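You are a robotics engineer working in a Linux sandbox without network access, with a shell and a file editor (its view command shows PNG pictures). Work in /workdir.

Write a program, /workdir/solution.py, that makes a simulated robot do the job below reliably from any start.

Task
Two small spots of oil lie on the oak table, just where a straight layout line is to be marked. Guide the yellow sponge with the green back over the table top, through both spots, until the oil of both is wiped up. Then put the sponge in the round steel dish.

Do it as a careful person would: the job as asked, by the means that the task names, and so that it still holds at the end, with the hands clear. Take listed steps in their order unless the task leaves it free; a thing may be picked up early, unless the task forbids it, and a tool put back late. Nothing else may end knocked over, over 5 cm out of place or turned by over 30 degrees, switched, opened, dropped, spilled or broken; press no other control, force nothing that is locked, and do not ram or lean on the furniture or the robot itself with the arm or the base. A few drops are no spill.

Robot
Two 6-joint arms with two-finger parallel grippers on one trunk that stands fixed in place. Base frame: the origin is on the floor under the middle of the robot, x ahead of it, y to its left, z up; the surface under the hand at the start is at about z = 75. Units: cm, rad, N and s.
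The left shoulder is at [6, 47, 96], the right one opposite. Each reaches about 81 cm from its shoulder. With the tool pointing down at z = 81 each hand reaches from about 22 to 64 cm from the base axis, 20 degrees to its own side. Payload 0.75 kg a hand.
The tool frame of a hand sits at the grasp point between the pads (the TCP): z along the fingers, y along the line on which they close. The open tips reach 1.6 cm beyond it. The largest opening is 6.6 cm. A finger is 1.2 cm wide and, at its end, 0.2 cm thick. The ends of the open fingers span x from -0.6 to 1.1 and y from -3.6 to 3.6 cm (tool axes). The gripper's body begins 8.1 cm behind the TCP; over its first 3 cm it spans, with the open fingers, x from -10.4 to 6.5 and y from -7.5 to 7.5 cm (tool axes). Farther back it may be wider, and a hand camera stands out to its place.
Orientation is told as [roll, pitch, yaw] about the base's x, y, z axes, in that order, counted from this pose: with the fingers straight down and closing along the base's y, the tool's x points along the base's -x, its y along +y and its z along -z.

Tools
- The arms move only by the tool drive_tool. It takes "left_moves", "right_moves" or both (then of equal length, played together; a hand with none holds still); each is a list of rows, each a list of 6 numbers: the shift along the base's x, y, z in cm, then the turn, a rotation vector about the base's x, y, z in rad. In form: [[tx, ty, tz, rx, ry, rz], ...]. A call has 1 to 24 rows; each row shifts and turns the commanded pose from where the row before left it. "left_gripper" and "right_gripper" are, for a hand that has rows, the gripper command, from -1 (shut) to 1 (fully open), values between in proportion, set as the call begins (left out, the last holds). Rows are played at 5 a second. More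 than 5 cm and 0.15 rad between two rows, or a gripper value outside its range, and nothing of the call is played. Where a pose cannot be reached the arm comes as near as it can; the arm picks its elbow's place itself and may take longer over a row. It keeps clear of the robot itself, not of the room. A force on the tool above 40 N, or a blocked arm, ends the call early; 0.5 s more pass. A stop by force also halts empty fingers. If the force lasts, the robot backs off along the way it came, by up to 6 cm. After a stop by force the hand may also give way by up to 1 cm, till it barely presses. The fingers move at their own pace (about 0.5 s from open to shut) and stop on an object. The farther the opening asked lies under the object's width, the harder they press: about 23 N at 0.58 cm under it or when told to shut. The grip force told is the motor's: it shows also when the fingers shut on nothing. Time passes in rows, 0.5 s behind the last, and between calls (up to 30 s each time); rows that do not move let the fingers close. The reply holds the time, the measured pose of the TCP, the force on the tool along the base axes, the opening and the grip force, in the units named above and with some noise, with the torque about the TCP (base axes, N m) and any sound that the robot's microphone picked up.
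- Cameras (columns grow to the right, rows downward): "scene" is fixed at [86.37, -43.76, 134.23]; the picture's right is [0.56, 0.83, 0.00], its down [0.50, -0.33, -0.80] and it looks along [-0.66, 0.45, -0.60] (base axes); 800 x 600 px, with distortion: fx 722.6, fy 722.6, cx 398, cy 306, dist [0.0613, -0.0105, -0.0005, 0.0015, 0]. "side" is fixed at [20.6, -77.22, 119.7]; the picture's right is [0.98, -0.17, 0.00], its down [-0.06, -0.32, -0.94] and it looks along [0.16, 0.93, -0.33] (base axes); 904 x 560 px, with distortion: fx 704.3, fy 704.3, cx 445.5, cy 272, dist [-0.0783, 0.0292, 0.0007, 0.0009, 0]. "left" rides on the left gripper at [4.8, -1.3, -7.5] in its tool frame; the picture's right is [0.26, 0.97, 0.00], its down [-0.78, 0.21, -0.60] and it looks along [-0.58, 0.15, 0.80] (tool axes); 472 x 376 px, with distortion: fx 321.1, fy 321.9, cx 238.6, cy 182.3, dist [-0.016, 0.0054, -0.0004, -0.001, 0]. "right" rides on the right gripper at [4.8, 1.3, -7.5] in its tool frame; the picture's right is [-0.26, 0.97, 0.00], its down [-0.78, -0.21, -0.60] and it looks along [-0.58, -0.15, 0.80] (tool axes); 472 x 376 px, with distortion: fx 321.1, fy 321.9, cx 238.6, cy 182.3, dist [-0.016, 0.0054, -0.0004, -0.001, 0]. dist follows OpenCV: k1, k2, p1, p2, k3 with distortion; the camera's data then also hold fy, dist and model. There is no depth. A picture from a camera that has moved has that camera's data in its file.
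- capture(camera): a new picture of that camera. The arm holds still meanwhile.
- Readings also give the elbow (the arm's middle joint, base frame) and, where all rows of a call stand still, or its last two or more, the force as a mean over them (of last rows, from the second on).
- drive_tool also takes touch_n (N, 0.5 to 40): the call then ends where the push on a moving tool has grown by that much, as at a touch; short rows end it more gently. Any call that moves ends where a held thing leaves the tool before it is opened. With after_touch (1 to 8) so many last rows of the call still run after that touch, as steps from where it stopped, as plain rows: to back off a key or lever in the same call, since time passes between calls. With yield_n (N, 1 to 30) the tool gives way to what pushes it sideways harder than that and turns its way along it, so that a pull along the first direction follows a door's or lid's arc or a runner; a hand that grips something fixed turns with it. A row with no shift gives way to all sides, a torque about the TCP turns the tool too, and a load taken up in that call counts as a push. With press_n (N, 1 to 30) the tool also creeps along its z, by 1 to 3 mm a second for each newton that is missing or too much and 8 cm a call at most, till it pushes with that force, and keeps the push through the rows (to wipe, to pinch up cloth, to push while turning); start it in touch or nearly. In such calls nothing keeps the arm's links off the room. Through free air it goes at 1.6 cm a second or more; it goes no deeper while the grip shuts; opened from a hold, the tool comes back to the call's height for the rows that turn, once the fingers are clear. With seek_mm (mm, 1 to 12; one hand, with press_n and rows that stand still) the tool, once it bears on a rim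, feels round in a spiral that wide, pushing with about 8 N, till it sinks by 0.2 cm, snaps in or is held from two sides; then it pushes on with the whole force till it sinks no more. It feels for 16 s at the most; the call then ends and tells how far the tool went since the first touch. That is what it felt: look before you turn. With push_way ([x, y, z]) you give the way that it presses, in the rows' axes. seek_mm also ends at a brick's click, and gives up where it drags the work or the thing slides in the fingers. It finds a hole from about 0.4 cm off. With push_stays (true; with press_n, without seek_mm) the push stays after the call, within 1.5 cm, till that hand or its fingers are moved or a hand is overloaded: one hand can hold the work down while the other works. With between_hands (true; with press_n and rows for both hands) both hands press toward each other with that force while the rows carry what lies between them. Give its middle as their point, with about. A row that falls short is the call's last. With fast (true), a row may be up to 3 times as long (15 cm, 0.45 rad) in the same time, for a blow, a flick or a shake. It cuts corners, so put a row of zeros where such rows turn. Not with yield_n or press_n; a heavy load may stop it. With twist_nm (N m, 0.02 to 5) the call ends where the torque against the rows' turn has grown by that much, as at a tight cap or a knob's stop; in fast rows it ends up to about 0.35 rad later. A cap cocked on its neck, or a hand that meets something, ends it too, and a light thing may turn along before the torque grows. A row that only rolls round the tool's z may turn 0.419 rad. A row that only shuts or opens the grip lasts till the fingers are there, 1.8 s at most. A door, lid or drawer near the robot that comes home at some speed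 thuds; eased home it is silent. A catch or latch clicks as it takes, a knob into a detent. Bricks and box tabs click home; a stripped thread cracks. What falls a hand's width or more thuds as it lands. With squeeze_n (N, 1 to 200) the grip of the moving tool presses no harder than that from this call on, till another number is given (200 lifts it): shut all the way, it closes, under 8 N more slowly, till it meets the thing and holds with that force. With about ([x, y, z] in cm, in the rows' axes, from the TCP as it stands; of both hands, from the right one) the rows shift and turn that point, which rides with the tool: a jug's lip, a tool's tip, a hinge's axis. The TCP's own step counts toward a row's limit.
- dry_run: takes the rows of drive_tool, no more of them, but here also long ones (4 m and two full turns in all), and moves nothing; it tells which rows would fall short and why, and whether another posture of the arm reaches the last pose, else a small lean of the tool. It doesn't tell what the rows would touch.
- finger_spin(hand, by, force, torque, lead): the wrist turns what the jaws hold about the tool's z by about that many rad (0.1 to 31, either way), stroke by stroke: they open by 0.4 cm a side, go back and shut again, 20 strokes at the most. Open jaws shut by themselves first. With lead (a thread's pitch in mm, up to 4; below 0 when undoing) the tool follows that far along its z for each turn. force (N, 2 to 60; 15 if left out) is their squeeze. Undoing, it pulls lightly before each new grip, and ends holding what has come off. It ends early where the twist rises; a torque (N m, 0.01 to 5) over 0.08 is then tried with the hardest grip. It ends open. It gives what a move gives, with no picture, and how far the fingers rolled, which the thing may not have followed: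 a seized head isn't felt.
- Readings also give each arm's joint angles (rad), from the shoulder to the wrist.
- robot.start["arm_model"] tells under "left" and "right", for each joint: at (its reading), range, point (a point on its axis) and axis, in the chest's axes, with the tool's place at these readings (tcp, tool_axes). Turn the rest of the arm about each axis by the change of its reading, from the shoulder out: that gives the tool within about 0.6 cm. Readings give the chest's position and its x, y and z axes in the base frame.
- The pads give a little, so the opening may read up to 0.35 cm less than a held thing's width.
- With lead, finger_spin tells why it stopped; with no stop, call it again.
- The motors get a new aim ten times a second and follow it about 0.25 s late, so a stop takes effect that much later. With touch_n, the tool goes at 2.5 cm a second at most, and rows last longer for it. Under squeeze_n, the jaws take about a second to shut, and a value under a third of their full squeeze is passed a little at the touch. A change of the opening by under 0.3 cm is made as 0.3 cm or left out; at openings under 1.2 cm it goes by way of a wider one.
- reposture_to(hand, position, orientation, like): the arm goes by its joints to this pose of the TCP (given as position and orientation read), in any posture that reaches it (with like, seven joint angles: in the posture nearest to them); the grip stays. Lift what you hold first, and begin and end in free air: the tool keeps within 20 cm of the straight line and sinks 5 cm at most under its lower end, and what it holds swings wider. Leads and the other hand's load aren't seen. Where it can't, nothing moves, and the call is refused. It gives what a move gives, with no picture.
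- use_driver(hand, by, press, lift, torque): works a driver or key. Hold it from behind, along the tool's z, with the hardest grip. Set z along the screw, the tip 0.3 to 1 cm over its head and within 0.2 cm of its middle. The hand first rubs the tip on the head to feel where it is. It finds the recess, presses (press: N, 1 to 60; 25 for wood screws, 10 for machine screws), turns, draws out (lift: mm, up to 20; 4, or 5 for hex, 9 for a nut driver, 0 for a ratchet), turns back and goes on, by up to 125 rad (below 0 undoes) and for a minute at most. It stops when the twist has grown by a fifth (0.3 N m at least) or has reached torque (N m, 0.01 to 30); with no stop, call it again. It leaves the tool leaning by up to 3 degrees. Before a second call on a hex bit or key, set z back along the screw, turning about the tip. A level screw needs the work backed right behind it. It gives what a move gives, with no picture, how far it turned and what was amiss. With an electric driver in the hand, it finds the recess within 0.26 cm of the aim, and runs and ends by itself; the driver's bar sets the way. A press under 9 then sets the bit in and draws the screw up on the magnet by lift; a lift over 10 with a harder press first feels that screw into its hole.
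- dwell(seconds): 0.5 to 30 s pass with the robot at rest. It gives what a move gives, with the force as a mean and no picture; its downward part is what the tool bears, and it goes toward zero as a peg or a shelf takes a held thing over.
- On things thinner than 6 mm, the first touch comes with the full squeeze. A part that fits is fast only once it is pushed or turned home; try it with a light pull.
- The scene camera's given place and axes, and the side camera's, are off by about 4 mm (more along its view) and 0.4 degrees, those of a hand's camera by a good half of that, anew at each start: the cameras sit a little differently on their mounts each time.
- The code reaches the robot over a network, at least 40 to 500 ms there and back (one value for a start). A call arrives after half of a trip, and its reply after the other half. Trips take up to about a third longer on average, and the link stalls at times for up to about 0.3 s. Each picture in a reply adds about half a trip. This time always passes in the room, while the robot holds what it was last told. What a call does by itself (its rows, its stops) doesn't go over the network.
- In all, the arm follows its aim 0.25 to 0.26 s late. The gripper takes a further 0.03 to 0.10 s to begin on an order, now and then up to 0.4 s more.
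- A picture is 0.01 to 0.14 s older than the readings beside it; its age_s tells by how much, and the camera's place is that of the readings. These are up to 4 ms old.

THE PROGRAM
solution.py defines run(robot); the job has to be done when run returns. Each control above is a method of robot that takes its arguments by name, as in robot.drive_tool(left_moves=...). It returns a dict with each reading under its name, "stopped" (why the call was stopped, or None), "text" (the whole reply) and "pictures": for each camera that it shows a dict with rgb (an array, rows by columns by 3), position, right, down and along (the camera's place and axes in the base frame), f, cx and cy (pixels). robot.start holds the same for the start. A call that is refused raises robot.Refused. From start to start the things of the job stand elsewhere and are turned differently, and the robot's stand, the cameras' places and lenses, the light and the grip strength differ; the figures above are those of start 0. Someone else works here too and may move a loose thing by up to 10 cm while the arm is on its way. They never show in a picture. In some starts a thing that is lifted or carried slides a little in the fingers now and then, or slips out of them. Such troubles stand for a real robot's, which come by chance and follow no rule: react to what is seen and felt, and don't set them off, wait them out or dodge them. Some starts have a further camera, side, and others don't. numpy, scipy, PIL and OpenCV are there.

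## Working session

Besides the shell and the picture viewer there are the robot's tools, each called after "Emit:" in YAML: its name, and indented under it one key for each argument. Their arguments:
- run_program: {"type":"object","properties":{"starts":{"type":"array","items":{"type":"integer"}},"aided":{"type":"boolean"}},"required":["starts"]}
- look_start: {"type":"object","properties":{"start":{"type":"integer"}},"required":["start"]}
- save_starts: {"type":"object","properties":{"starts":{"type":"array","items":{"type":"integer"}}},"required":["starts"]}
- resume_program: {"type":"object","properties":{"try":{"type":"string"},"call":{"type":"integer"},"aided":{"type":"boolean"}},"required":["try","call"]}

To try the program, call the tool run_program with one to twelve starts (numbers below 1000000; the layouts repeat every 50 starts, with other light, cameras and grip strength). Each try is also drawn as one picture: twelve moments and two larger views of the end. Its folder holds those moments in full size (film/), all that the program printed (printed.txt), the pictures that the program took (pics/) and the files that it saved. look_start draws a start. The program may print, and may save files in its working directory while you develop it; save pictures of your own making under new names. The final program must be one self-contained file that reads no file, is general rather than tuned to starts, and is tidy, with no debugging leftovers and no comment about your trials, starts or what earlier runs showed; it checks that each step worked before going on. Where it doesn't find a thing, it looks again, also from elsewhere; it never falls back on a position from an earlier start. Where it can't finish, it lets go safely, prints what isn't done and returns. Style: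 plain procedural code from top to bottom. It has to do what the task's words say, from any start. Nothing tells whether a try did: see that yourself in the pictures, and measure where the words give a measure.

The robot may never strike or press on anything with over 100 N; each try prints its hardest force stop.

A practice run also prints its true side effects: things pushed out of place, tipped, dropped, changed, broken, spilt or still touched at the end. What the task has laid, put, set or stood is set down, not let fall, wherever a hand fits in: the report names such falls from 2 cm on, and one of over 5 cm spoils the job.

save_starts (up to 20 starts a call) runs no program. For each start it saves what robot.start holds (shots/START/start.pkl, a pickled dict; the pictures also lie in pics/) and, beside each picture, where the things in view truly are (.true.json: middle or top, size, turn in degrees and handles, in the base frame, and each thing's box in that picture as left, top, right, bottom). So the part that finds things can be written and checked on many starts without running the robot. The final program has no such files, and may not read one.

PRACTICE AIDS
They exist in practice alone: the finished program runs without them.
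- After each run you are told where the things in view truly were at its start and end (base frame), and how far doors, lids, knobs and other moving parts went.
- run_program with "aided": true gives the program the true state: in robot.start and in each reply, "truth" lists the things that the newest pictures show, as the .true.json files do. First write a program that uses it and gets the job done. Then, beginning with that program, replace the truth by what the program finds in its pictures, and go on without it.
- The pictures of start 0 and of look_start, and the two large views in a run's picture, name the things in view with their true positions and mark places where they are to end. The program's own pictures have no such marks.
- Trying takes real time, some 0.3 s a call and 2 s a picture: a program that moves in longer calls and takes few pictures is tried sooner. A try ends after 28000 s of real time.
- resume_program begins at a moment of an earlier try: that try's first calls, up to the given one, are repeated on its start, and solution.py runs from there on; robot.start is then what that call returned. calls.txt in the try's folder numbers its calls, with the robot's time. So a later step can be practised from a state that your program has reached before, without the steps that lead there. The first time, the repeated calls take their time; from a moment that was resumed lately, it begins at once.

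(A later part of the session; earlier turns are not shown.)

View /workdir/view/m.png

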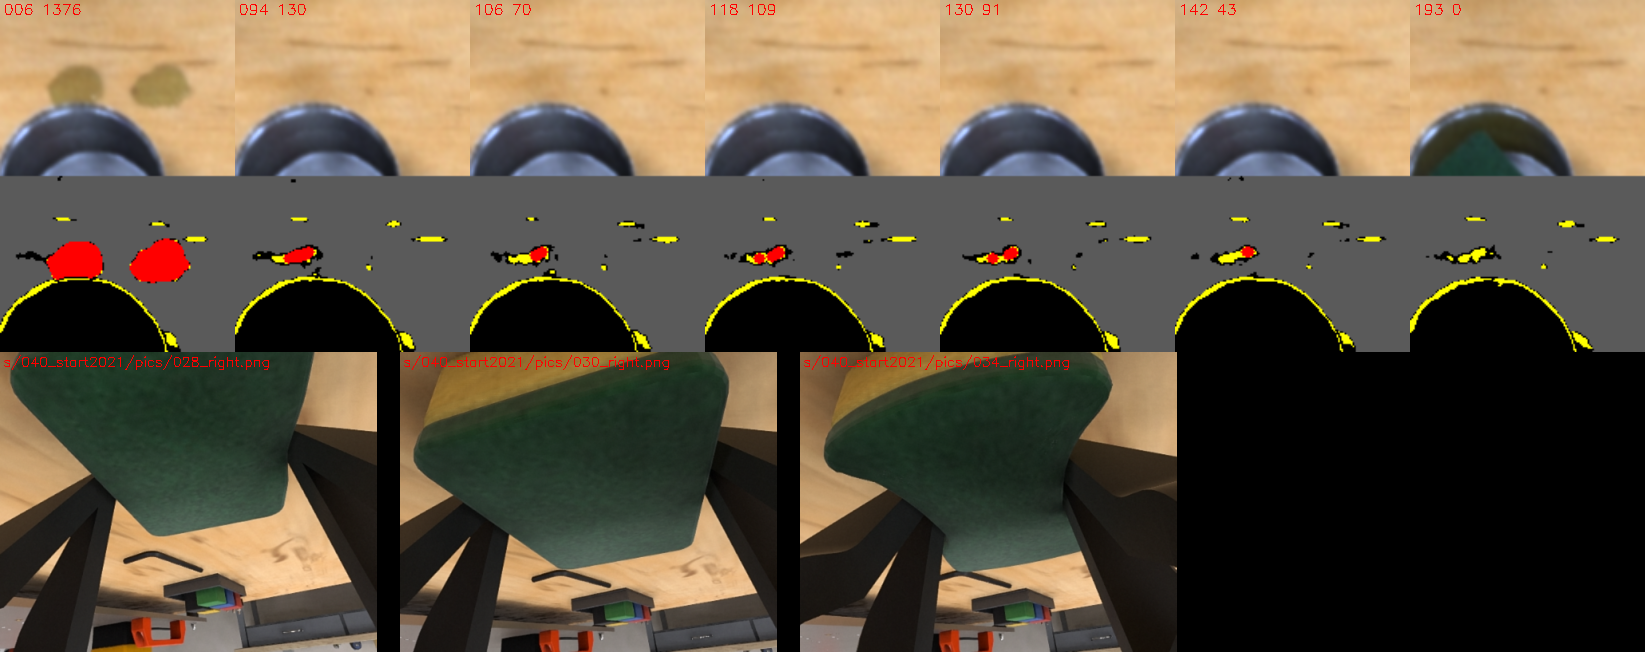

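```bash
cd /workdir && ls && wc -l main.py && cat main.py
```

```text
common.py
det.py
dev.py
e.py
edit.py
endview.py
exp1.py
exp2.py
exp3.py
exp4.py
exp5.py
exp6.py
exp7.py
exp_head.py
explib.py
hand.pkl
lib.py
lib_old.py
log.txt
main.py
main_v1.py
main_v2.py
main_v3.py
main_v4.py
main_v5.py
main_v6.py
mont.py
oilfilm.py
overlay.py
pics
runs
shots
solution.py
spfit.py
spfit2.py
start0
t_conv.py
t_edge.py
t_hand.py
t_left.py
t_oil.py
t_sight.py
t_start.py
tab.py
tipcal.py
tmp1.py
trace_old.py
view
vis.py
913 main.py
"""Wipes two oil spots off the table with the sponge, then sets the sponge in the steel dish. Units: cm, rad."""
import cv2
import numpy as np
from scipy.ndimage import map_coordinates
from scipy.optimize import least_squares
from scipy.spatial.transform import Rotation

TABLE = 75.0
SPONGE = np.array([9.4, 6.4, 3.2])
SPONGE_RADIUS = 5.4
DISH_RADIUS, DISH_HEIGHT, DISH_FLOOR = 7.5, 4.2, 1.4
CELL = 0.15
AREA = np.array([16.0, -42.0, 70.0, 42.0])
DOWN = np.diag([-1.0, 1.0, -1.0])
TIP = np.array([0.3, 0.0, 1.6])
UP = np.array([0.0, 0.0, 1.0])
JAW = 3.3
WRIST = 20.0
LINK = 30.0
REACH = 57.0
STRAIGHT_WRIST = 41.0
NEAREST_X = 30.0
GRIP = 0.1
DEPTH = 1.9
HOOK = 0.24
WORK_TILT = 0.4
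GOOD_FIT = 0.17
MOST_RUBS = 8
MOST_ROUNDS = 12
SIDE = {"left": 1, "right": -1}
OTHER = {"left": "right", "right": "left"}

state = {}


# Geometry

def turn(axis, angle):
    return Rotation.from_euler(axis, angle).as_matrix()


def rotvec(R):
    return Rotation.from_matrix(R).as_rotvec()


def wrap(angle, period=2 * np.pi):
    return (angle + period / 2) % period - period / 2


def heading(angle):
    return np.stack([np.cos(angle), np.sin(angle)], -1)


def attitude(yaw, tilt=0.0, roll=0.0):
    """Tool axes for fingers that point down, lean outward by tilt and sideways by roll."""
    return turn("z", yaw) @ turn("x", roll) @ turn("y", -tilt) @ DOWN


def project(pic, points):
    d = np.asarray(points, float) - pic["position"]
    depth = np.maximum(d @ pic["along"], 1e-3)
    x, y = np.clip(d @ pic["right"] / depth, -1.5, 1.5), np.clip(d @ pic["down"] / depth, -1.5, 1.5)
    k1, k2, p1, p2, k3 = pic.get("dist", np.zeros(5))
    r2 = x * x + y * y
    gain = 1 + r2 * (k1 + r2 * (k2 + r2 * k3))
    u = x * gain + 2 * p1 * x * y + p2 * (r2 + 2 * x * x)
    v = y * gain + p1 * (r2 + 2 * y * y) + 2 * p2 * x * y
    return np.stack([pic["f"] * u + pic["cx"], pic.get("fy", pic["f"]) * v + pic["cy"]], -1)


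def rays(pic, pixels):
    K = np.array([[pic["f"], 0, pic["cx"]], [0, pic.get("fy", pic["f"]), pic["cy"]], [0, 0, 1.0]])
    dist = np.asarray(pic.get("dist", np.zeros(5)), float)
    n = cv2.undistortPoints(np.asarray(pixels, float).reshape(-1, 1, 2), K, dist).reshape(-1, 2)
    d = n[:, :1] * pic["right"] + n[:, 1:] * pic["down"] + pic["along"]
    return d / np.linalg.norm(d, axis=1, keepdims=True)


def on_plane(pic, pixels, z):
    d = rays(pic, pixels)
    return pic["position"] + d * (z - pic["position"][2]) / np.minimum(d[:, 2:], -1e-3)


def sample(image, pixels):
    return map_coordinates(image, [pixels[..., 1], pixels[..., 0]], order=1, mode="nearest")


def camera_offset(pic, tcp, R, views):
    """How far a hand camera sits off its given place, from the edges of the open fingers in several views."""
    image = cv2.GaussianBlur(np.log(np.float32(views)[..., 0] + 40).mean(0), (0, 0), 0.8)
    finger = np.array([[1.11, 4.0, 0.2], [0.8, 3.5, 1.6], [0.8, 3.3, 1.6],
                       [-0.19, 3.3, 1.6], [-0.53, 3.37, 0.2], [0.4, 3.5, 0.6]])
    points, normals = [], []
    for corners in (finger, finger * [1, -1, 1]):
        px = project(pic, tcp + corners @ R.T)
        for a, b in ((0, 1), (2, 3), (3, 4)):
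            points.extend(np.linspace(corners[a], corners[b], 12)[1:-1])
            n = np.array([px[b, 1] - px[a, 1], px[a, 0] - px[b, 0]])
            normals.extend([-n / np.linalg.norm(n) * np.sign(n @ (px[5] - px[a]))] * 10)
    points, normals, best = np.array(points), 1.5 * np.array(normals), np.zeros(3)
    for span, count in ((0.7, 19), (0.1, 9), (0.03, 7)):
        steps = np.linspace(-span, span, count)
        offsets = best + np.stack(np.meshgrid(steps, steps, steps), -1).reshape(-1, 3)
        px = project(pic, tcp + (points - offsets[:, None]) @ R.T)
        contrast = (sample(image, px + normals) - sample(image, px - normals)).mean(1)
        best = offsets[np.argmax(contrast)]
    return best


# Seeing the sponge

def green_mask(pic):
    red, green, blue = cv2.split(cv2.GaussianBlur(pic["rgb"].astype(np.float32), (0, 0), 0.8))
    mask = ((green > 1.15 * red + 2) & (green > 1.08 * blue + 1)).astype(np.uint8)
    for operation in (cv2.MORPH_CLOSE, cv2.MORPH_OPEN):
        mask = cv2.morphologyEx(mask, operation, np.ones((3, 3)))
    return mask


def finger_masks(pic, tcp, R):
    masks = []
    finger = np.array([[0.8, 3.3, 1.6], [0.8, 3.5, 1.6], [-0.19, 3.3, 1.6], [-0.19, 3.5, 1.6],
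                       [2.1, 3.4, -4], [2.1, 5.5, -4], [-1.6, 3.4, -4], [-1.6, 5.5, -4]])
    for corners in (finger, finger * [1, -1, 1]):
        hull = cv2.convexHull(project(pic, tcp + corners @ R.T).astype(np.int32))
        masks.append(cv2.dilate(cv2.fillConvexPoly(np.zeros(pic["rgb"].shape[:2], np.uint8), hull, 1), np.ones((13, 13))))
    return np.array(masks)


def green_patches(pic):
    """Outline of each green patch, and those of its edge points that nothing hides."""
    mask = green_mask(pic)
    red, green, _ = cv2.split(cv2.GaussianBlur(pic["rgb"].astype(np.float32), (0, 0), 0.8))
    patches = []
    for contour in cv2.findContours(mask, cv2.RETR_EXTERNAL, cv2.CHAIN_APPROX_NONE)[0]:
        if cv2.contourArea(contour) < 200:
            continue
        outline = contour[:, 0].astype(float)
        along = np.roll(outline, -4, 0) - np.roll(outline, 4, 0)
        normal = along[:, ::-1] * [-1, 1] / (np.linalg.norm(along, axis=1, keepdims=True) + 1e-9)
        across = outline[:, None] + np.arange(-3, 4.1, 0.5)[:, None] * normal[:, None]
        profile = sample(red - green if "fingers" in pic else red, across)
        inside, outside = profile[:, 0], profile[:, -1]
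        share = np.clip((profile - inside[:, None]) / np.maximum(outside - inside, 1)[:, None], 0, 1)
        edge = outline + normal * (4.25 - 0.5 * share.sum(1, keepdims=True))
        if "fingers" in pic:
            free = (outside > inside + 10) & (sample(pic["fingers"].max(0), outline) == 0)
        else:
            free = outside > np.maximum(inside + 35, 1.8 * inside)
        free &= np.all((outline > 4) & (outline < np.array(mask.shape[::-1]) - 5), axis=1)
        if free.sum() > 30:
            patches.append((outline, edge[free]))
    return patches


def sponge_axes(q):
    return turn("xy", q[4:]) @ turn("z", q[3])


def outline_gap(q, origin, directions):
    """Angle by which each ray misses the outline of the green back of a sponge at q."""
    R = sponge_axes(q)
    o, d = (origin - q[:3]) @ R, directions @ R
    gaps = []
    for z in (-0.1, -0.35, -0.7):
        t = (z - o[2]) / np.minimum(d[:, 2], -1e-3)
        a = np.abs(o[:2] + t[:, None] * d[:, :2]) - (SPONGE[:2] / 2 - 0.8)
        gaps.append((np.linalg.norm(np.maximum(a, 0), axis=1) + np.minimum(a.max(1), 0) - 0.8) / t)
    return np.min(gaps, 0)


def fit_sponge(pic, edge, guess, height_play, lean_play):
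    """Sponge pose q = (middle of its top, yaw, two leans) that fits the edge, and the misfit in cm."""
    d, weight = rays(pic, edge), np.sqrt(60 / len(edge))

    def residuals(q):
        gaps = outline_gap(q, pic["position"], d) * pic["f"] * weight
        return np.r_[gaps, 0.5 * (q[2] - guess[2]) / height_play, 0.5 * (q[4:] - guess[4:]) / lean_play]

    q = least_squares(residuals, guess, loss="soft_l1", f_scale=0.5, x_scale=[1, 1, 1, 0.2, 0.2, 0.2], max_nfev=60).x
    distances = (q[2] - pic["position"][2]) / np.minimum(d[:, 2], -1e-3)
    return q, np.percentile(abs(outline_gap(q, pic["position"], d) * distances), 90)


def find_sponge(pic):
    fits = []
    for outline, edge in green_patches(pic):
        top = TABLE + SPONGE[2] + DISH_FLOOR
        if np.linalg.norm(on_plane(pic, outline, top)[:, :2].mean(0) - state["dish"]) > DISH_RADIUS:
            top -= DISH_FLOOR
        xy = on_plane(pic, outline, top)[:, :2].astype(np.float32)
        centre, size, angle = cv2.minAreaRect(xy)
        if 25 < cv2.contourArea(xy) < 110 and np.all((AREA[:2] < centre) & (centre < AREA[2:])):
            guess = np.r_[centre, top, np.radians(angle + 90 * (size[1] > size[0])), 0, 0]
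            fits.append(fit_sponge(pic, edge, guess, 0.01, 0.001))
    return min(fits, key=lambda fit: fit[1])[0] if fits else None


def sponge_corners(q, margin):
    return q[:3] + np.array([[1, 1, 0], [1, -1, 0], [-1, -1, 0], [-1, 1, 0]]) * (SPONGE / 2 + margin) @ sponge_axes(q).T


def sponge_moved(pic, earlier, q):
    """Whether the sponge, in full view in the earlier picture, now covers a place that was not green there."""
    now, before = green_mask(pic), green_mask(earlier)
    place = cv2.fillConvexPoly(np.zeros_like(now), project(pic, sponge_corners(q, 0)).astype(np.int32), 1)
    if before[place > 0].mean() < 0.85:
        return False
    labels = cv2.connectedComponents(now)[1]
    sponge = np.isin(labels, labels[(now & place) > 0])
    return np.sum(sponge > cv2.dilate(before, np.ones((5, 5)))) > 0.02 * place.sum()


# Seeing the oil, the dish and the free table

def plan_view(pic, z):
    """The picture laid onto the plane z, as log colour relative to the wood, and which cells it shows."""
    x, y = np.meshgrid(np.arange(AREA[0], AREA[2], CELL), np.arange(AREA[1], AREA[3], CELL), indexing="ij")
    px = project(pic, np.stack([x, y, np.full_like(x, z)], -1)).astype(np.float32)
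    seen = np.all((px > 1) & (px < np.array(pic["rgb"].shape[1::-1]) - 2), axis=-1)
    view = cv2.remap(pic["rgb"], px[..., 0], px[..., 1], cv2.INTER_LINEAR, borderMode=cv2.BORDER_REPLICATE)
    colour = np.log(cv2.GaussianBlur(view.astype(np.float32), (0, 0), 1.0) + 5)
    wood = seen & (colour[..., 0] - colour[..., 2] > 0.25) & (colour[..., 0] > np.log(110))
    if wood.sum() < 500:
        return colour, np.zeros_like(seen)
    return colour - np.median(colour[wood], 0), seen


def disc(radius):
    n = int(radius / CELL)
    return (np.hypot(*np.mgrid[-n:n + 1, -n:n + 1]) <= radius / CELL).astype(np.uint8)


def table_top(pic):
    colour, seen = plan_view(pic, TABLE)
    red, green, blue = cv2.split(colour)
    top = seen & (abs(green - red) < 0.2) & (abs(blue - green + 0.085) < 0.365) & (green > -0.6)
    return colour, top


def local_contrast(value, top):
    coded = np.where(top, np.clip(value * 200 + 128, 0, 255), 128).astype(np.uint8)
    return value - (cv2.medianBlur(coded, 81).astype(np.float32) - 128) / 200


def oil_map(pic):
    colour, top = table_top(pic)
    blue, dark = local_contrast(colour[..., 2] - colour[..., 1], top), local_contrast(-colour[..., 1], top)
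    top = cv2.erode(top.astype(np.uint8), disc(0.3)) > 0
    oily = top & (dark < 0.35) & ((abs(blue) > 0.075) | (dark > 0.09) & (blue < 0))
    clean = top & (abs(blue) < 0.06) & (dark < 0.08)
    return oily.astype(np.uint8), clean


def find_oil(pic):
    """Points covered by the two spots: round patches whose colour departs from the wood all round them."""
    oily, clean = oil_map(pic)
    oily = cv2.morphologyEx(oily, cv2.MORPH_CLOSE, disc(0.3))
    _, gaps, sizes, _ = cv2.connectedComponentsWithStats(1 - oily, connectivity=4)
    oily |= (sizes[:, cv2.CC_STAT_AREA] * CELL ** 2 < 20)[gaps]
    count, labels = cv2.connectedComponents(cv2.morphologyEx(oily, cv2.MORPH_OPEN, disc(0.9)))
    spots = []
    for k in range(1, count):
        blob = (labels == k).astype(np.uint8)
        ring = cv2.dilate(blob, disc(1.1)) > cv2.dilate(blob, disc(0.5))
        if 8 < blob.sum() * CELL ** 2 < 40 and clean[ring].mean() > 0.6:
            spots.append((clean[ring].mean(), np.argwhere(blob) * CELL + AREA[:2]))
    if not spots:
        return None
    oil = np.vstack([points for _, points in sorted(spots, key=lambda spot: -spot[0])[:2]])
    return oil if 9 < np.ptp(oil, axis=0).max() < 22 else None


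def steel_map(pic):
    colour, seen = plan_view(pic, TABLE + DISH_HEIGHT)
    red, green, blue = cv2.split(colour)
    grey = np.clip((blue - red - 0.12) / 0.2, 0, 1)
    return grey * (seen & (green - red < 0.55) & (green > -1.25)), (1 - grey) * (seen & (green > -0.9))


def fit_rim(steel, wood, centre):
    """Centre of the dish near a guess, and how many rim points agree with it."""
    ways, radii = heading(np.linspace(0, 2 * np.pi, 120, endpoint=False)), DISH_RADIUS + np.arange(-1.3, 1.3, 0.1)
    cells = ((centre - AREA[:2] + radii[:, None] * ways[:, None]) / CELL)[..., ::-1]
    profile = sample(steel, cells)
    good = (profile[:, :3].mean(1) > 0.7) & (sample(wood, cells[:, -4:]).mean(1) > 0.8)
    if good.sum() < 10:
        return centre, 0
    rim = centre + ways[good] * (radii[0] - 0.05 + 0.1 * profile[good].sum(1, keepdims=True))
    fit = least_squares(lambda c: np.linalg.norm(rim - c, axis=1) - DISH_RADIUS, centre, loss="cauchy", f_scale=0.15)
    return fit.x, np.sum(abs(fit.fun) < 0.3)


def find_dish(pic):
    steel, wood = steel_map(pic)
    r = np.hypot(*np.mgrid[-60:61, -60:61]) * CELL
    inner, ring = abs(r - DISH_RADIUS + 1.5) < 1.0, abs(r - DISH_RADIUS - 0.8) < 0.6
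    score = cv2.filter2D(steel, -1, inner / inner.sum(), borderType=cv2.BORDER_CONSTANT)
    score += cv2.filter2D(wood, -1, ring / ring.sum() - inner / inner.sum(), borderType=cv2.BORDER_CONSTANT)
    centre, support = fit_rim(steel, wood, np.array(np.unravel_index(np.argmax(score), score.shape)) * CELL + AREA[:2])
    return centre if support >= 45 else None


def cells_of(xy):
    return np.round((xy - AREA[:2]) / CELL).astype(np.int32)[:, ::-1].copy()


def free_places(pic, q):
    """Places on the bare table top, with the room round each."""
    free = table_top(pic)[1].astype(np.uint8)
    corners = sponge_corners(q, 1.2)
    hidden = np.vstack([corners, on_plane(pic, project(pic, corners), TABLE)])[:, :2]
    cv2.fillConvexPoly(free, cv2.convexHull(cells_of(hidden)), 1)
    free = np.pad(cv2.morphologyEx(free, cv2.MORPH_CLOSE, disc(0.3)), 1)
    room = cv2.distanceTransform(free, cv2.DIST_L2, 5)[1:-1:7, 1:-1:7] * CELL
    places = np.argwhere(room > 2) * 7 * CELL + AREA[:2]
    return places, room[room > 2]


# Moving

def measured(hand):
    reading = state["reading"]
    return np.array(reading[hand + "_position"], float), turn("xyz", reading[hand + "_orientation"]) @ DOWN


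def holding(hand):
    return state["reading"][hand + "_gripper_force"] > 2 and state["reading"][hand + "_grip_width"] < 5


def send(hand, rows, **options):
    """One call of drive_tool; returns why it was stopped, or None."""
    try:
        state["reading"] = state["robot"].drive_tool(**{hand + "_moves": rows}, **options)
        stopped = state["reading"]["stopped"]
    except state["robot"].Refused as refusal:
        stopped = f"refused: {refusal}"
    if stopped:
        state["aim"][hand] = measured(hand)
< truncated lines 391-629 >
...r of the sponge; without a good fit, whether it leaves a gap to one of them."""
    if misfit > GOOD_FIT:
        pic = picture(hand)
        patches = cv2.connectedComponents(green_mask(pic))[1]
        return not np.intersect1d(*[patches[mask > 0] for mask in pic["fingers"]]).any()
    fingers = fingertips(hand, q) - np.arange(6)[:, None, None] * (measured(hand)[1][:, 2] @ sponge_axes(q))
    outside = np.maximum(abs(fingers + SPONGE[2] / 2 * UP) - SPONGE / 2, 0)
    return np.linalg.norm(outside, axis=-1).min() > 0.6


def shake(hand, row):
    send(hand, [list(row), [0.0] * 6, list(-row), [0.0] * 6] * 3, fast=True)


def rise(hand, z):
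    for lead in (1.0, 0.3, 0.3):
        lack = z - measured(hand)[0][2]
        position, R = state["aim"][hand]
        if lack < 0.3 or not drive(hand, [(position + (lack + lead) * UP, R)], speed=0.9):
            return


def level_jaws(hand, tips):
    position, R = state["aim"][hand]
    roll = np.clip((tips[0, 2] - tips[1, 2]) / (2 * JAW), -0.15, 0.15)
    level = Rotation.from_rotvec(roll * np.cross(R[:, 1], UP)).as_matrix() @ R
    if abs(roll) > 0.02:
        drive(hand, [(position + (R - level) @ TIP, level)], speed=0.3)


def slide(hand, way, distance, height):
    """Moves the hand along way in short steps that keep it at the given height."""
    start, R = measured(hand)[0], state["aim"][hand][1]
    sag = 1.5 * max(0.0, -way[:2] @ heading(bearing(hand, start[:2])))
    for _ in range(8):
        position = measured(hand)[0]
        rest = distance - (position - start) @ way
        step = min(rest, 1.4) * way + np.clip(height - position[2] + sag, -0.6, 1.6) * UP
        sag = 0.0
        if rest < 0.3 or not drive(hand, [(state["aim"][hand][0] + step, R)], speed=0.7):
            return


def slide_off(hand, q, back):
    """Draws the open fingers off the end of the sponge, and puts it back if it comes along."""
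    place = q[:2]
    beyond, depth = (0.3, 1.6) if np.linalg.norm(place - state["dish"]) < DISH_RADIUS else (1.8, 2.2)
    for attempt in range(3):
        if attempt:
            position, R = state["aim"][hand]
            drive(hand, [], grip=GRIP)
            drive(hand, [(np.r_[position[:2] + place - q[:2], measured(hand)[0][2]], R)], speed=0.7)
            drive(hand, [], grip=1)
            q, misfit = sight_sponge(hand, np.r_[place, q[2:]])
            if misfit > GOOD_FIT:
                break
        tips = fingertips(hand, q)
        along, _, height = tips.mean(0)
        level_jaws(hand, tips)
        slide(hand, back, along + SPONGE[0] / 2 + beyond, measured(hand)[0][2] + np.clip(-depth - height, -0.8, 0.6))
        q, misfit = sight_sponge(hand, q)
        if misfit > GOOD_FIT or np.linalg.norm(q[4:]) > 0.35 or fingertips(hand, q)[:, 0].mean() < 0.6 - SPONGE[0] / 2:
            break
    return q


def let_go(hand):
    """Opens the hand and frees it from the sponge, which may stay wedged in the open jaws."""
    was_holding = holding(hand)
    drive(hand, [], grip=1)
    tcp, R = measured(hand)
    along = np.cross(R[:, 1], UP)
    q, misfit = sight_sponge(hand, np.r_[tcp + 0.3 * UP, np.arctan2(along[1], along[0]), 0, 0])
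    if fingers_free(hand, q, misfit):
        return True
    depths = -fingertips(hand, q)[:, 2] if misfit < GOOD_FIT else np.full(2, DEPTH)
    if misfit < GOOD_FIT and (was_holding or depths.min() > 1.2):
        q = slide_off(hand, q, -along)
    for attempt in range(3):
        if attempt:
            drive(hand, [], grip=GRIP)
            drive(hand, [], grip=1)
        for row in (np.r_[0, 0, 0, 0.4 * UP], np.r_[0, 0, 0, 0.4 * UP], np.r_[0, 0, 0, 0.3 * along], np.r_[3 * R[:, 1], 0, 0, 0]):
            rise(hand, tcp[2] + depths.mean() + 1.4)
            q, misfit = sight_sponge(hand, q)
            if fingers_free(hand, q, misfit):
                return True
            shake(hand, row)
    return False


# Carrying

def held_pose(xy, yaw, height):
    """Tool pose that holds the sponge level, this high over the table at xy."""
    held = state["held"]
    return np.r_[xy + held["shift"] - held["ahead"] * heading(yaw), held["floor"] + height], turn("z", yaw) @ held["R"]


def has_slid(hand):
    return abs(overhang(hand, state["held"]["tilt"]) - state["held"]["overhang"]) > 2.6


def gap_to_path(point, start, end):
    way = end - start
    return np.linalg.norm(start + way * np.clip((point - start) @ way / (way @ way + 1e-9), 0, 1) - point)


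def carry(hand, xy, yaw):
    position, R = state["aim"][hand]
    near_dish = gap_to_path(state["dish"], position[:2] - state["held"]["shift"], xy) < DISH_RADIUS + SPONGE_RADIUS + 0.8
    height = DISH_HEIGHT + 3.3 if near_dish else 4.5
    lifted = np.r_[position[:2], state["held"]["floor"] + height]
    if lifted[2] > position[2] + 0.3 and not (drive(hand, [(lifted, R)], speed=1.2) and holding(hand)):
        return False
    return drive(hand, [held_pose(xy, yaw, height)], speed=1.8) and holding(hand)


def set_down(hand, xy, yaw, floor=0.0):
    goal, R = held_pose(xy, yaw, floor)
    for height, trust in ((1.3, [0.6, 0.6, 0]), (0.0, [0.6, 0.6, 1])):
        error = np.clip(measured(hand)[0] - state["aim"][hand][0], -0.8, 0.8)
        if not (drive(hand, [(goal + height * UP - trust * error, R)], speed=0.7) and holding(hand)):
            return False
    return True


def place_costs(places, room, oil_gap):
    to_oil = np.linalg.norm(places[:, None] - state["oil"][::10], axis=2).min(1)
    to_dish = np.linalg.norm(places - state["dish"], axis=1)
    lacks = np.array([7 - room, NEAREST_X - places[:, 0], oil_gap - to_oil, DISH_RADIUS + 7.5 - to_dish])
    return [3, 5, 3, 3] @ np.maximum(lacks, 0)


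def hand_over(hand, taker, places, room):
    """Sets the sponge down on a free place where the taker can get a good grip on it."""
    facing, costs, options = bearing(taker, places), place_costs(places, room, 9.0), []
    for skew in (0.0, 0.2, 0.4):
        yaws = bearing(hand, places) + SIDE[taker] * skew
        taking = stretch(taker, places, facing + wrap(yaws - facing, np.pi), WORK_TILT)
        far = np.maximum(stretch(hand, places, yaws, state["held"]["tilt"]), taking)
        strain = 3 * np.maximum(far - REACH + 1.5, 0) + 2 * np.maximum(STRAIGHT_WRIST + 5 - taking, 0)
        total = costs + strain + 0.2 * far + 3 * skew
        options.append((total.min(), places[total.argmin()], yaws[total.argmin()]))
    _, place, yaw = min(options, key=lambda option: option[0])
    return carry(hand, place, yaw) and set_down(hand, place, yaw)


def waiting_place(hand, places, room):
    """A free place to hold the sponge over, where the arm hides neither the oil nor the dish."""
    oil = state["oil"]
    lean = WRIST * np.sin(WORK_TILT) * heading(bearing(hand, places))
    tcp = np.c_[places, np.full(len(places), TABLE + 6)]
    wrist = np.c_[places - lean, tcp[:, 2] + WRIST * np.cos(WORK_TILT)]
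    span = np.linalg.norm(wrist - state["shoulder"][hand], axis=1)
    clearance = view_clearance(hand, tcp, wrist, [oil[oil[:, 1].argmin()], oil[oil[:, 1].argmax()], state["dish"]]).min(0)
    costs = place_costs(places, room, 11) + 5 * np.maximum(span - REACH, 0) + 2 * np.maximum(15 - clearance, 0)
    return places[np.argmin(costs + 0.1 * np.linalg.norm(places - oil.mean(0), axis=1))]


# Wiping

def stroke_ends(target):
    """Ends of a straight stroke through both spots, shifted toward the target and clear of the dish."""
    oil = state["oil"]
    centre = oil.mean(0)
    along, across = np.linalg.svd(oil - centre, full_matrices=False)[2]
    across = across * np.sign((state["dish"] - centre) @ across)
    span = (oil - centre) @ along
    ends = centre + np.outer([span.min() - SPONGE_RADIUS - 1, span.max() + SPONGE_RADIUS + 1], along)
    limit = gap_to_path(state["dish"], *ends) - DISH_RADIUS - SPONGE_RADIUS - 1.2
    return ends + across * np.clip(min((target.mean(0) - centre) @ across, limit), -2.8, 2.8)


def rub(hand, target, press, waiting):
    here = measured(hand)[0][:2]
    near, far = sorted(stroke_ends(target), key=lambda end: np.linalg.norm(end - here))
    path = [near, far, near] + [far] * int(np.linalg.norm(far - waiting) < np.linalg.norm(near - waiting))
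    if not carry(hand, near, bearing(hand, near)):
        return False
    for xy in path:
        if not (drive(hand, [held_pose(xy, bearing(hand, xy), -press)], speed=0.9) and holding(hand)):
            return False
    return True


def oil_region():
    region = np.zeros(np.ceil((AREA[2:] - AREA[:2]) / CELL).astype(int), np.uint8)
    return cv2.fillConvexPoly(region, cv2.convexHull(cells_of(state["oil"])), 1)


def oil_left(pic):
    oily, _ = oil_map(pic)
    left = cv2.morphologyEx(oily, cv2.MORPH_OPEN, disc(0.45)) & cv2.dilate(oil_region(), disc(1.5))
    return np.argwhere(left) * CELL + AREA[:2]


def film_change(pic, earlier):
    """How much the look of the oiled stretch changed between two pictures; a thin film still changes."""
    (now, top), (before, _) = table_top(pic), table_top(earlier)
    change = cv2.GaussianBlur((now - before).mean(2), (0, 0), 0.5 / CELL)
    region = oil_region() > 0
    if top[region].mean() < 0.9:
        return np.inf
    return abs(local_contrast(change, top))[region & top].max()


def wipe(hand, waiting):
    """Rubs until no oil shows and a further rub changes nothing."""
    target, press, earlier = state["oil"], 0.5, None
    dish = find_dish(picture("scene"))
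    while state["rubs"] < MOST_RUBS:
        state["rubs"] += 1
        state["dish"] = state["dish"] if dish is None else dish
        press = min(press, state["held"]["spare"])
        if not (rub(hand, target, press, waiting) and carry(hand, waiting, bearing(hand, waiting))) or has_slid(hand):
            return False
        pic = picture("scene")
        left = oil_left(pic)
        if len(left):
            target, press = left, press + 0.3
        elif earlier is not None and film_change(pic, earlier) < 0.02:
            return True
        dish, earlier = find_dish(pic), pic
    return False


# Putting the sponge in the dish

def dish_in_place():
    for camera in state["fixed"]:
        centre, support = fit_rim(*steel_map(picture(camera)), state["dish"])
        if support >= 18 and np.linalg.norm(centre - state["dish"]) < (0.6 if camera == "scene" else 1.5):
            return True
    return False


def put_in_dish(hand, waiting):
    """Finds the dish anew, checks from above it that it is still there and sets the sponge on its floor."""
    for attempt in range(3):
        dish = search(find_dish) if carry(hand, waiting, bearing(hand, waiting)) else None
        if dish is None:
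            return False
        unmoved = attempt > 0 and np.linalg.norm(dish - state["dish"]) < 0.6
        state["dish"], yaw = dish, bearing(hand, dish)
        place = dish + 0.7 * heading(yaw)
        if hand != working_hand(dish) and stretch(hand, place, yaw, state["held"]["tilt"]) > REACH + 2:
            return False
        if not carry(hand, place, yaw) or has_slid(hand):
            return False
        if dish_in_place() or unmoved:
            return set_down(hand, place, yaw, DISH_FLOOR)
    return False


def push_off_rim(seen):
    """Looks closely at a sponge in or by the dish; if it rests on the rim, nudges it off and returns True."""
    hand = working_hand(seen[:2])
    yaw, rim = bearing(hand, seen[:2]), TABLE + DISH_HEIGHT
    R = attitude(yaw, WORK_TILT)
    drive(hand, [(np.r_[seen[:2] - 6 * heading(yaw), rim + 10], R)], speed=4, grip=1)
    for quarter in (0, np.pi / 2):
        q, misfit = sight_sponge(hand, np.r_[seen[:2], rim + 2, seen[3] + quarter, 0, 0])
        if misfit < GOOD_FIT:
            break
    corners, normal = sponge_corners(q, 0), sponge_axes(q)[:, 2]
    on_rim = misfit < GOOD_FIT and corners[:, 2].max() > rim + 2
    if on_rim:
        middle = (q[:3] - SPONGE[2] / 2 * normal)[:2]
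        distance = np.linalg.norm(state["dish"] - middle)
        way, travel = (state["dish"] - middle) / distance, distance + 0.5
        if distance > DISH_RADIUS - 2 and normal[:2] @ way < -0.2:
            way, travel = -way, DISH_RADIUS + SPONGE_RADIUS + 2 - distance
        behind = np.min((np.vstack([corners, corners - SPONGE[2] * normal])[:, :2] - middle) @ way)
        start = np.r_[middle + (behind - 1.5) * way, rim + 1.6] - R @ TIP
        if drive(hand, [(start + 7 * UP, R)], grip=-1) and drive(hand, [(start, R)], speed=1):
            slide(hand, np.r_[way, 0], travel - behind - 2.5, start[2])
            slide(hand, np.r_[-way, 0], 3.5, start[2] + 0.5)
        let_go(hand)
    withdraw(hand)
    return on_rim


# The job

def begin(robot):
    start = robot.start
    state.update(robot=robot, reading=start, rubs=0, fixed=[name for name in ("scene", "side") if name in start["pictures"]])
    state["aim"] = {hand: measured(hand) for hand in SIDE}
    state["views"] = {hand: [start["pictures"][hand]["rgb"]] for hand in SIDE}
    state["mount"] = {hand: np.zeros(3) for hand in SIDE}
    state["shoulder"] = {hand: np.array(start["arm_model"][hand]["point"][1]) + start["chest position"] for hand in SIDE}


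def run(robot):
    begin(robot)
    for hand in SIDE:
        withdraw(hand)
        calibrate(hand)
    state["oil"] = search(find_oil)
    if state["oil"] is None:
        state["oil"] = find_oil(robot.start["pictures"]["scene"])
    if state["oil"] is None:
        print("Not done: the oil spots were not found.")
        return
    wiped = placed = False
    for rounds_left in range(MOST_ROUNDS, -1, -1):
        state["dish"] = search(find_dish)
        q = None if state["dish"] is None else search(find_sponge)
        if q is None:
            break
        distance = np.linalg.norm(q[:2] - state["dish"])
        if distance < DISH_RADIUS + SPONGE_RADIUS + 1 and push_off_rim(q):
            continue
        if distance < DISH_RADIUS / 2 and (placed or not rounds_left):
            print("Done." if wiped else "Not done: the sponge is in the dish, but the oil is not all wiped up.")
            return
        if not rounds_left:
            break
        pic = picture("scene")
        places, room = free_places(pic, q)
        worker = working_hand(state["dish"] if wiped else state["oil"].mean(0))
        hand, yaw, tilt = plan_grasp(q, worker)
        placed = False
        if grasp(hand, q, yaw, tilt, pic):
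            if hand == worker and tilt > 0:
                waiting = waiting_place(hand, places, room)
                wiped = wiped or wipe(hand, waiting)
                placed = holding(hand) and (wiped or state["rubs"] == MOST_RUBS) and put_in_dish(hand, waiting)
            if holding(hand) and not placed:
                hand_over(hand, working_hand(state["dish"]) if wiped else worker, places, room)
        if not let_go(hand):
            print("The sponge does not come off the open fingers.")
            break
        withdraw(hand)
    print("Not done: the sponge is not in the dish" + ("." if wiped else " and the oil is not all wiped up."))
```

```bash
cd /workdir && sed -n 385,632p main.py
```

```text
    pic = state["robot"].capture(camera=hand)["pictures"][hand]
    state["views"][hand].append(pic["rgb"])
    state["mount"][hand] = camera_offset(pic, *measured(hand), state["views"][hand])


def bearing(hand, xy):
    d = xy - state["shoulder"][hand][:2]
    return np.arctan2(d[..., 1], d[..., 0])


def stretch(hand, xy, yaw, tilt):
    """Level distance from the shoulder to the wrist with the tool at xy."""
    return np.linalg.norm(xy - WRIST * np.sin(tilt) * heading(yaw) - state["shoulder"][hand][:2], axis=-1)


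def view_clearance(hand, tcp, wrist, targets):
    """For each target on the table and each place of the arm: how far the arm stays off the scene camera's view of it."""
    camera, reach = state["robot"].start["pictures"]["scene"]["position"], wrist - state["shoulder"][hand]
    span = np.linalg.norm(reach, axis=1, keepdims=True)
    upward = UP - reach * reach[:, 2:] / span ** 2
    upward /= np.linalg.norm(upward, axis=1, keepdims=True)
    elbow = wrist - reach / 2 + upward * np.sqrt(np.maximum(LINK ** 2 - span ** 2 / 4, 0))
    arm = np.concatenate([np.linspace(tcp, wrist, 4), np.linspace(wrist, elbow, 4)]) - camera
    sights = [np.r_[xy, TABLE] - camera for xy in targets]
    return np.array([np.linalg.norm(np.cross(arm, sight), axis=2).min(0) / np.linalg.norm(sight) for sight in sights])


def rest_pose(hand):
    """A pose near the shoulder in which the arm leaves the middle of the table in view."""
    offsets = np.array([[24, -3, 6], [26, 24, 6], [12, -22, 10]]) * [1, SIDE[hand], 1]
    yaws = np.array([-0.3, 0.6, -0.7]) * SIDE[hand]
    tcp = state["shoulder"][hand] + offsets
    clearance = view_clearance(hand, tcp, tcp + WRIST * UP, [(x, y) for x in (32, 44, 56) for y in (-20, 0, 20)])
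    best = np.argmin(np.maximum(12 - clearance, 0).mean(0) + [0, 0.3, 0.6])
    return tcp[best], attitude(yaws[best])


def withdraw(hand):
    position, R = state["aim"][hand]
    if position[2] < TABLE + 14:
        drive(hand, [(np.r_[position[:2] - 2 * heading(bearing(hand, position[:2])), TABLE + 18], R)], speed=2)
    if np.linalg.norm(position - rest_pose(hand)[0]) > 1:
        drive(hand, [rest_pose(hand)], speed=4)


def search(finder):
    """Applies the finder to the fixed cameras, then to views from the hands."""
    for camera in state["fixed"]:
        found = finder(picture(camera))
        if found is not None:
            return found
    for hand, x, y in (("left", 30, 18), ("right", 30, -18), ("left", 36, 8), ("right", 38, -14), ("left", 24, 30)):
        if not holding(hand):
            xy = np.array([x, y], float)
            drive(hand, [(np.r_[xy, TABLE + 24], attitude(0.5 * bearing(hand, xy), -0.25))], speed=4)
            found = finder(picture(hand))
            withdraw(hand)
            if found is not None:
                return found
    return None


# Taking and releasing the sponge

def working_hand(xy):
    return min(SIDE, key=lambda hand: np.linalg.norm(xy - state["shoulder"][hand][:2]))


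def plan_grasp(q, worker):
    """Hand, yaw and tilt for taking the sponge across its width; the working hand if it reaches."""
    helper, plans = OTHER[worker], []
    for hand, tilt in ((worker, WORK_TILT), (worker, 0.0), (helper, 0.0), (helper, 0.35), (helper, 0.5), (worker, 0.55)):
        yaw = bearing(hand, q[:2]) + wrap(q[3] - bearing(hand, q[:2]), np.pi)
        span = stretch(hand, q[:2], yaw, tilt)
        cramped = max(0, NEAREST_X - 2 - q[0], STRAIGHT_WRIST - span) * (tilt > 0)
        plans.append((max(span, REACH) + cramped, hand, yaw, tilt))
    return min(plans, key=lambda plan: plan[0])[1:]


def sight_sponge(hand, guess):
    """Sponge pose and misfit from the hand's own camera."""
    pic = picture(hand)
    patches = green_patches(pic)
    if not patches:
        return guess, np.inf
    outline, edge = max(patches, key=lambda patch: len(patch[1]))
    middle = on_plane(pic, outline, guess[2])[:, :2].mean(0)
    fits = []
    for xy in (guess[:2], middle, middle - 2 * heading(guess[3]), middle + 2 * heading(guess[3])):
        q, misfit = fit_sponge(pic, edge, np.r_[xy, guess[2:4], 0, 0], 2.0, 0.07)
        fits.append((q, misfit + np.maximum(abs(q - guess)[2:] - [4, 0.8, 0.5, 0.5], 0).sum()))
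        if fits[-1][1] < GOOD_FIT / 3:
            break
    return min(fits, key=lambda fit: fit[1])


def fingertips(hand, q):
    """Both open fingertips in the sponge's frame."""
    tcp, R = measured(hand)
    return (tcp + (TIP + [[0, -JAW, 0], [0, JAW, 0]]) @ R.T - q[:3]) @ sponge_axes(q)


def hook_poses(hand, q, side, tilt, targets):
    """Aims that bring one fingertip to each (gap from the sponge's side, height over its top, roll)."""
    aim, aim_R = state["aim"][hand]
    R, axes, tip = measured(hand)[1], sponge_axes(q), TIP + [0, side * JAW, 0]
    now = fingertips(hand, q)[max(side, 0)]
    poses = []
    for gap, height, roll in targets:
        goal_R = axes @ attitude(0, tilt, -side * roll)
        shift = axes @ ([0.9 * np.tan(tilt), side * (SPONGE[1] / 2 + gap), height] - now)
        poses.append((aim + shift + (R - goal_R) @ tip, goal_R @ R.T @ aim_R))
    return poses


def straddle(hand, q, side, tilt):
    """Works the open jaws down over the sponge, which is nearly as wide as they open.

    One finger is dipped beside the sponge and drawn against it, then the hand rolls level and sinks.
    Returns the sponge's pose before the first touch and at the end, or None.
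    """
    untouched, hooked = q, False
    for leeway in (4.5, 1.0, 1.0) + (1.5,) * 7:
        before = q
        q, misfit = sight_sponge(hand, before)
        if misfit > GOOD_FIT or np.linalg.norm(q[:2] - before[:2]) > leeway or abs(q[3] - before[3]) > leeway / 7:
            break
        tips = fingertips(hand, q)
        gap, height = side * tips[max(side, 0), 1] - SPONGE[1] / 2, tips[max(side, 0), 2]
        if height > -0.25 and not hooked:
            untouched = q
        if np.linalg.norm(q[4:] - untouched[4:]) > 0.1:
            break
        if hooked and (np.ptp(tips[:, 2]) > 0.6 or np.any(abs(tips[:, :2].mean(0)) > [1.8, 0.28])):
            break
        if hooked and tips[:, 2].max() < -1.5:
            return untouched, q
        if hooked:
            targets, speed = [(0.05, -DEPTH, 0)], 0.3
        elif height > 2.8 or gap < -0.25:
            targets, speed = [(1.1, 1.5, HOOK)], 0.8
        elif height > -0.25:
            targets, speed = [(0.5, -0.55, HOOK)], 0.4
        elif gap > 0.25:
            targets, speed = [(-0.25, height + 0.2 * (height < -0.5), HOOK)], 0.25
        else:
            targets, speed, hooked = [(-0.25, -0.5, 0.03), (-0.3, -1.1, 0)], 0.25, True
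        if not drive(hand, hook_poses(hand, q, side, tilt, targets), speed):
            break
    return None


def overhang(hand, tilt):
    """How far the held sponge seems to reach out ahead of the fingers."""
    pic, (tcp, R) = picture(hand), measured(hand)
    steps = np.arange(0, 10, 0.1)
    middle_line = tcp + steps[:, None] * (R @ [-np.cos(tilt), 0, np.sin(tilt)])
    return 0.1 * np.cumprod(sample(green_mask(pic), project(pic, middle_line))).sum()


def grasp(hand, seen, yaw, tilt, scene):
    """Takes the sponge and notes how it sits in the hand and where the table is for this arm."""
    side = 1 if wrap(yaw - bearing(hand, seen[:2])) > 0 else -1
    R = attitude(yaw, tilt, -side * HOOK)
    above = seen[:3] + 5 * UP - R @ TIP
    high = above + np.r_[-3 * heading(bearing(hand, seen[:2])) * (stretch(hand, seen[:2], yaw, tilt) > 35), 7]
    for position, speed in ((high, 4), (above, 1.5)):
        if not drive(hand, [(position, R)], speed, grip=1):
            return False
        calibrate(hand)
    if sponge_moved(picture("scene"), scene, seen):
        return False
    sightings = straddle(hand, np.r_[seen[:3], yaw, 0, 0], side, tilt)
    if sightings is None:
        return False
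    untouched, q = sightings
    depth = -fingertips(hand, q)[:, 2].min()
    drive(hand, [], grip=GRIP)
    tcp, R = measured(hand)
    pitch = np.arcsin(R[:, 2] @ sponge_axes(q)[:, 0])
    raised = q[2] - TABLE - SPONGE[2]
    state["held"] = {
        "shift": untouched[:2] - seen[:2],
        "ahead": (q[:2] - tcp[:2]) @ heading(q[3]),
        "floor": tcp[2] - (raised if seen[2] > TABLE + SPONGE[2] + 0.5 else 0),
        "spare": SPONGE[2] - depth,
        "R": turn("z", -q[3]) @ turn("xy", np.clip(untouched[4:], -0.05, 0.05)) @ attitude(q[3], pitch),
        "tilt": tilt,
        "overhang": overhang(hand, tilt)}
    return holding(hand)


def fingers_free(hand, q, misfit):
    """Whether the open fingers are clear of the sponge; without a good fit, whether it leaves a gap to one of them."""
    if misfit > GOOD_FIT:
        pic = picture(hand)
        patches = cv2.connectedComponents(green_mask(pic))[1]
        return not np.intersect1d(*[patches[mask > 0] for mask in pic["fingers"]]).any()
    fingers = fingertips(hand, q) - np.arange(6)[:, None, None] * (measured(hand)[1][:, 2] @ sponge_axes(q))
    outside = np.maximum(abs(fingers + SPONGE[2] / 2 * UP) - SPONGE / 2, 0)
    return np.linalg.norm(outside, axis=-1).min() > 0.6


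def shake(hand, row):
    send(hand, [list(row), [0.0] * 6, list(-row), [0.0] * 6] * 3, fast=True)


def rise(hand, z):
    for lead in (1.0, 0.3, 0.3):
        lack = z - measured(hand)[0][2]
        position, R = state["aim"][hand]
        if lack < 0.3 or not drive(hand, [(position + (lack + lead) * UP, R)], speed=0.9):
            return


def level_jaws(hand, tips):
    position, R = state["aim"][hand]
    roll = np.clip((tips[0, 2] - tips[1, 2]) / (2 * JAW), -0.15, 0.15)
    level = Rotation.from_rotvec(roll * np.cross(R[:, 1], UP)).as_matrix() @ R
    if abs(roll) > 0.02:
        drive(hand, [(position + (R - level) @ TIP, level)], speed=0.3)


def slide(hand, way, distance, height):
    """Moves the hand along way in short steps that keep it at the given height."""
    start, R = measured(hand)[0], state["aim"][hand][1]
    sag = 1.5 * max(0.0, -way[:2] @ heading(bearing(hand, start[:2])))
    for _ in range(8):
        position = measured(hand)[0]
        rest = distance - (position - start) @ way
        step = min(rest, 1.4) * way + np.clip(height - position[2] + sag, -0.6, 1.6) * UP
        sag = 0.0
        if rest < 0.3 or not drive(hand, [(state["aim"][hand][0] + step, R)], speed=0.7):
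            return


def slide_off(hand, q, back):
    """Draws the open fingers off the end of the sponge, and puts it back if it comes along."""
    place = q[:2]
    beyond, depth = (0.3, 1.6) if np.linalg.norm(place - state["dish"]) < DISH_RADIUS else (1.8, 2.2)
    for attempt in range(3):
        if attempt:
            position, R = state["aim"][hand]
            drive(hand, [], grip=GRIP)
            drive(hand, [(np.r_[position[:2] + place - q[:2], measured(hand)[0][2]], R)], speed=0.7)
            drive(hand, [], grip=1)
            q, misfit = sight_sponge(hand, np.r_[place, q[2:]])
            if misfit > GOOD_FIT:
```

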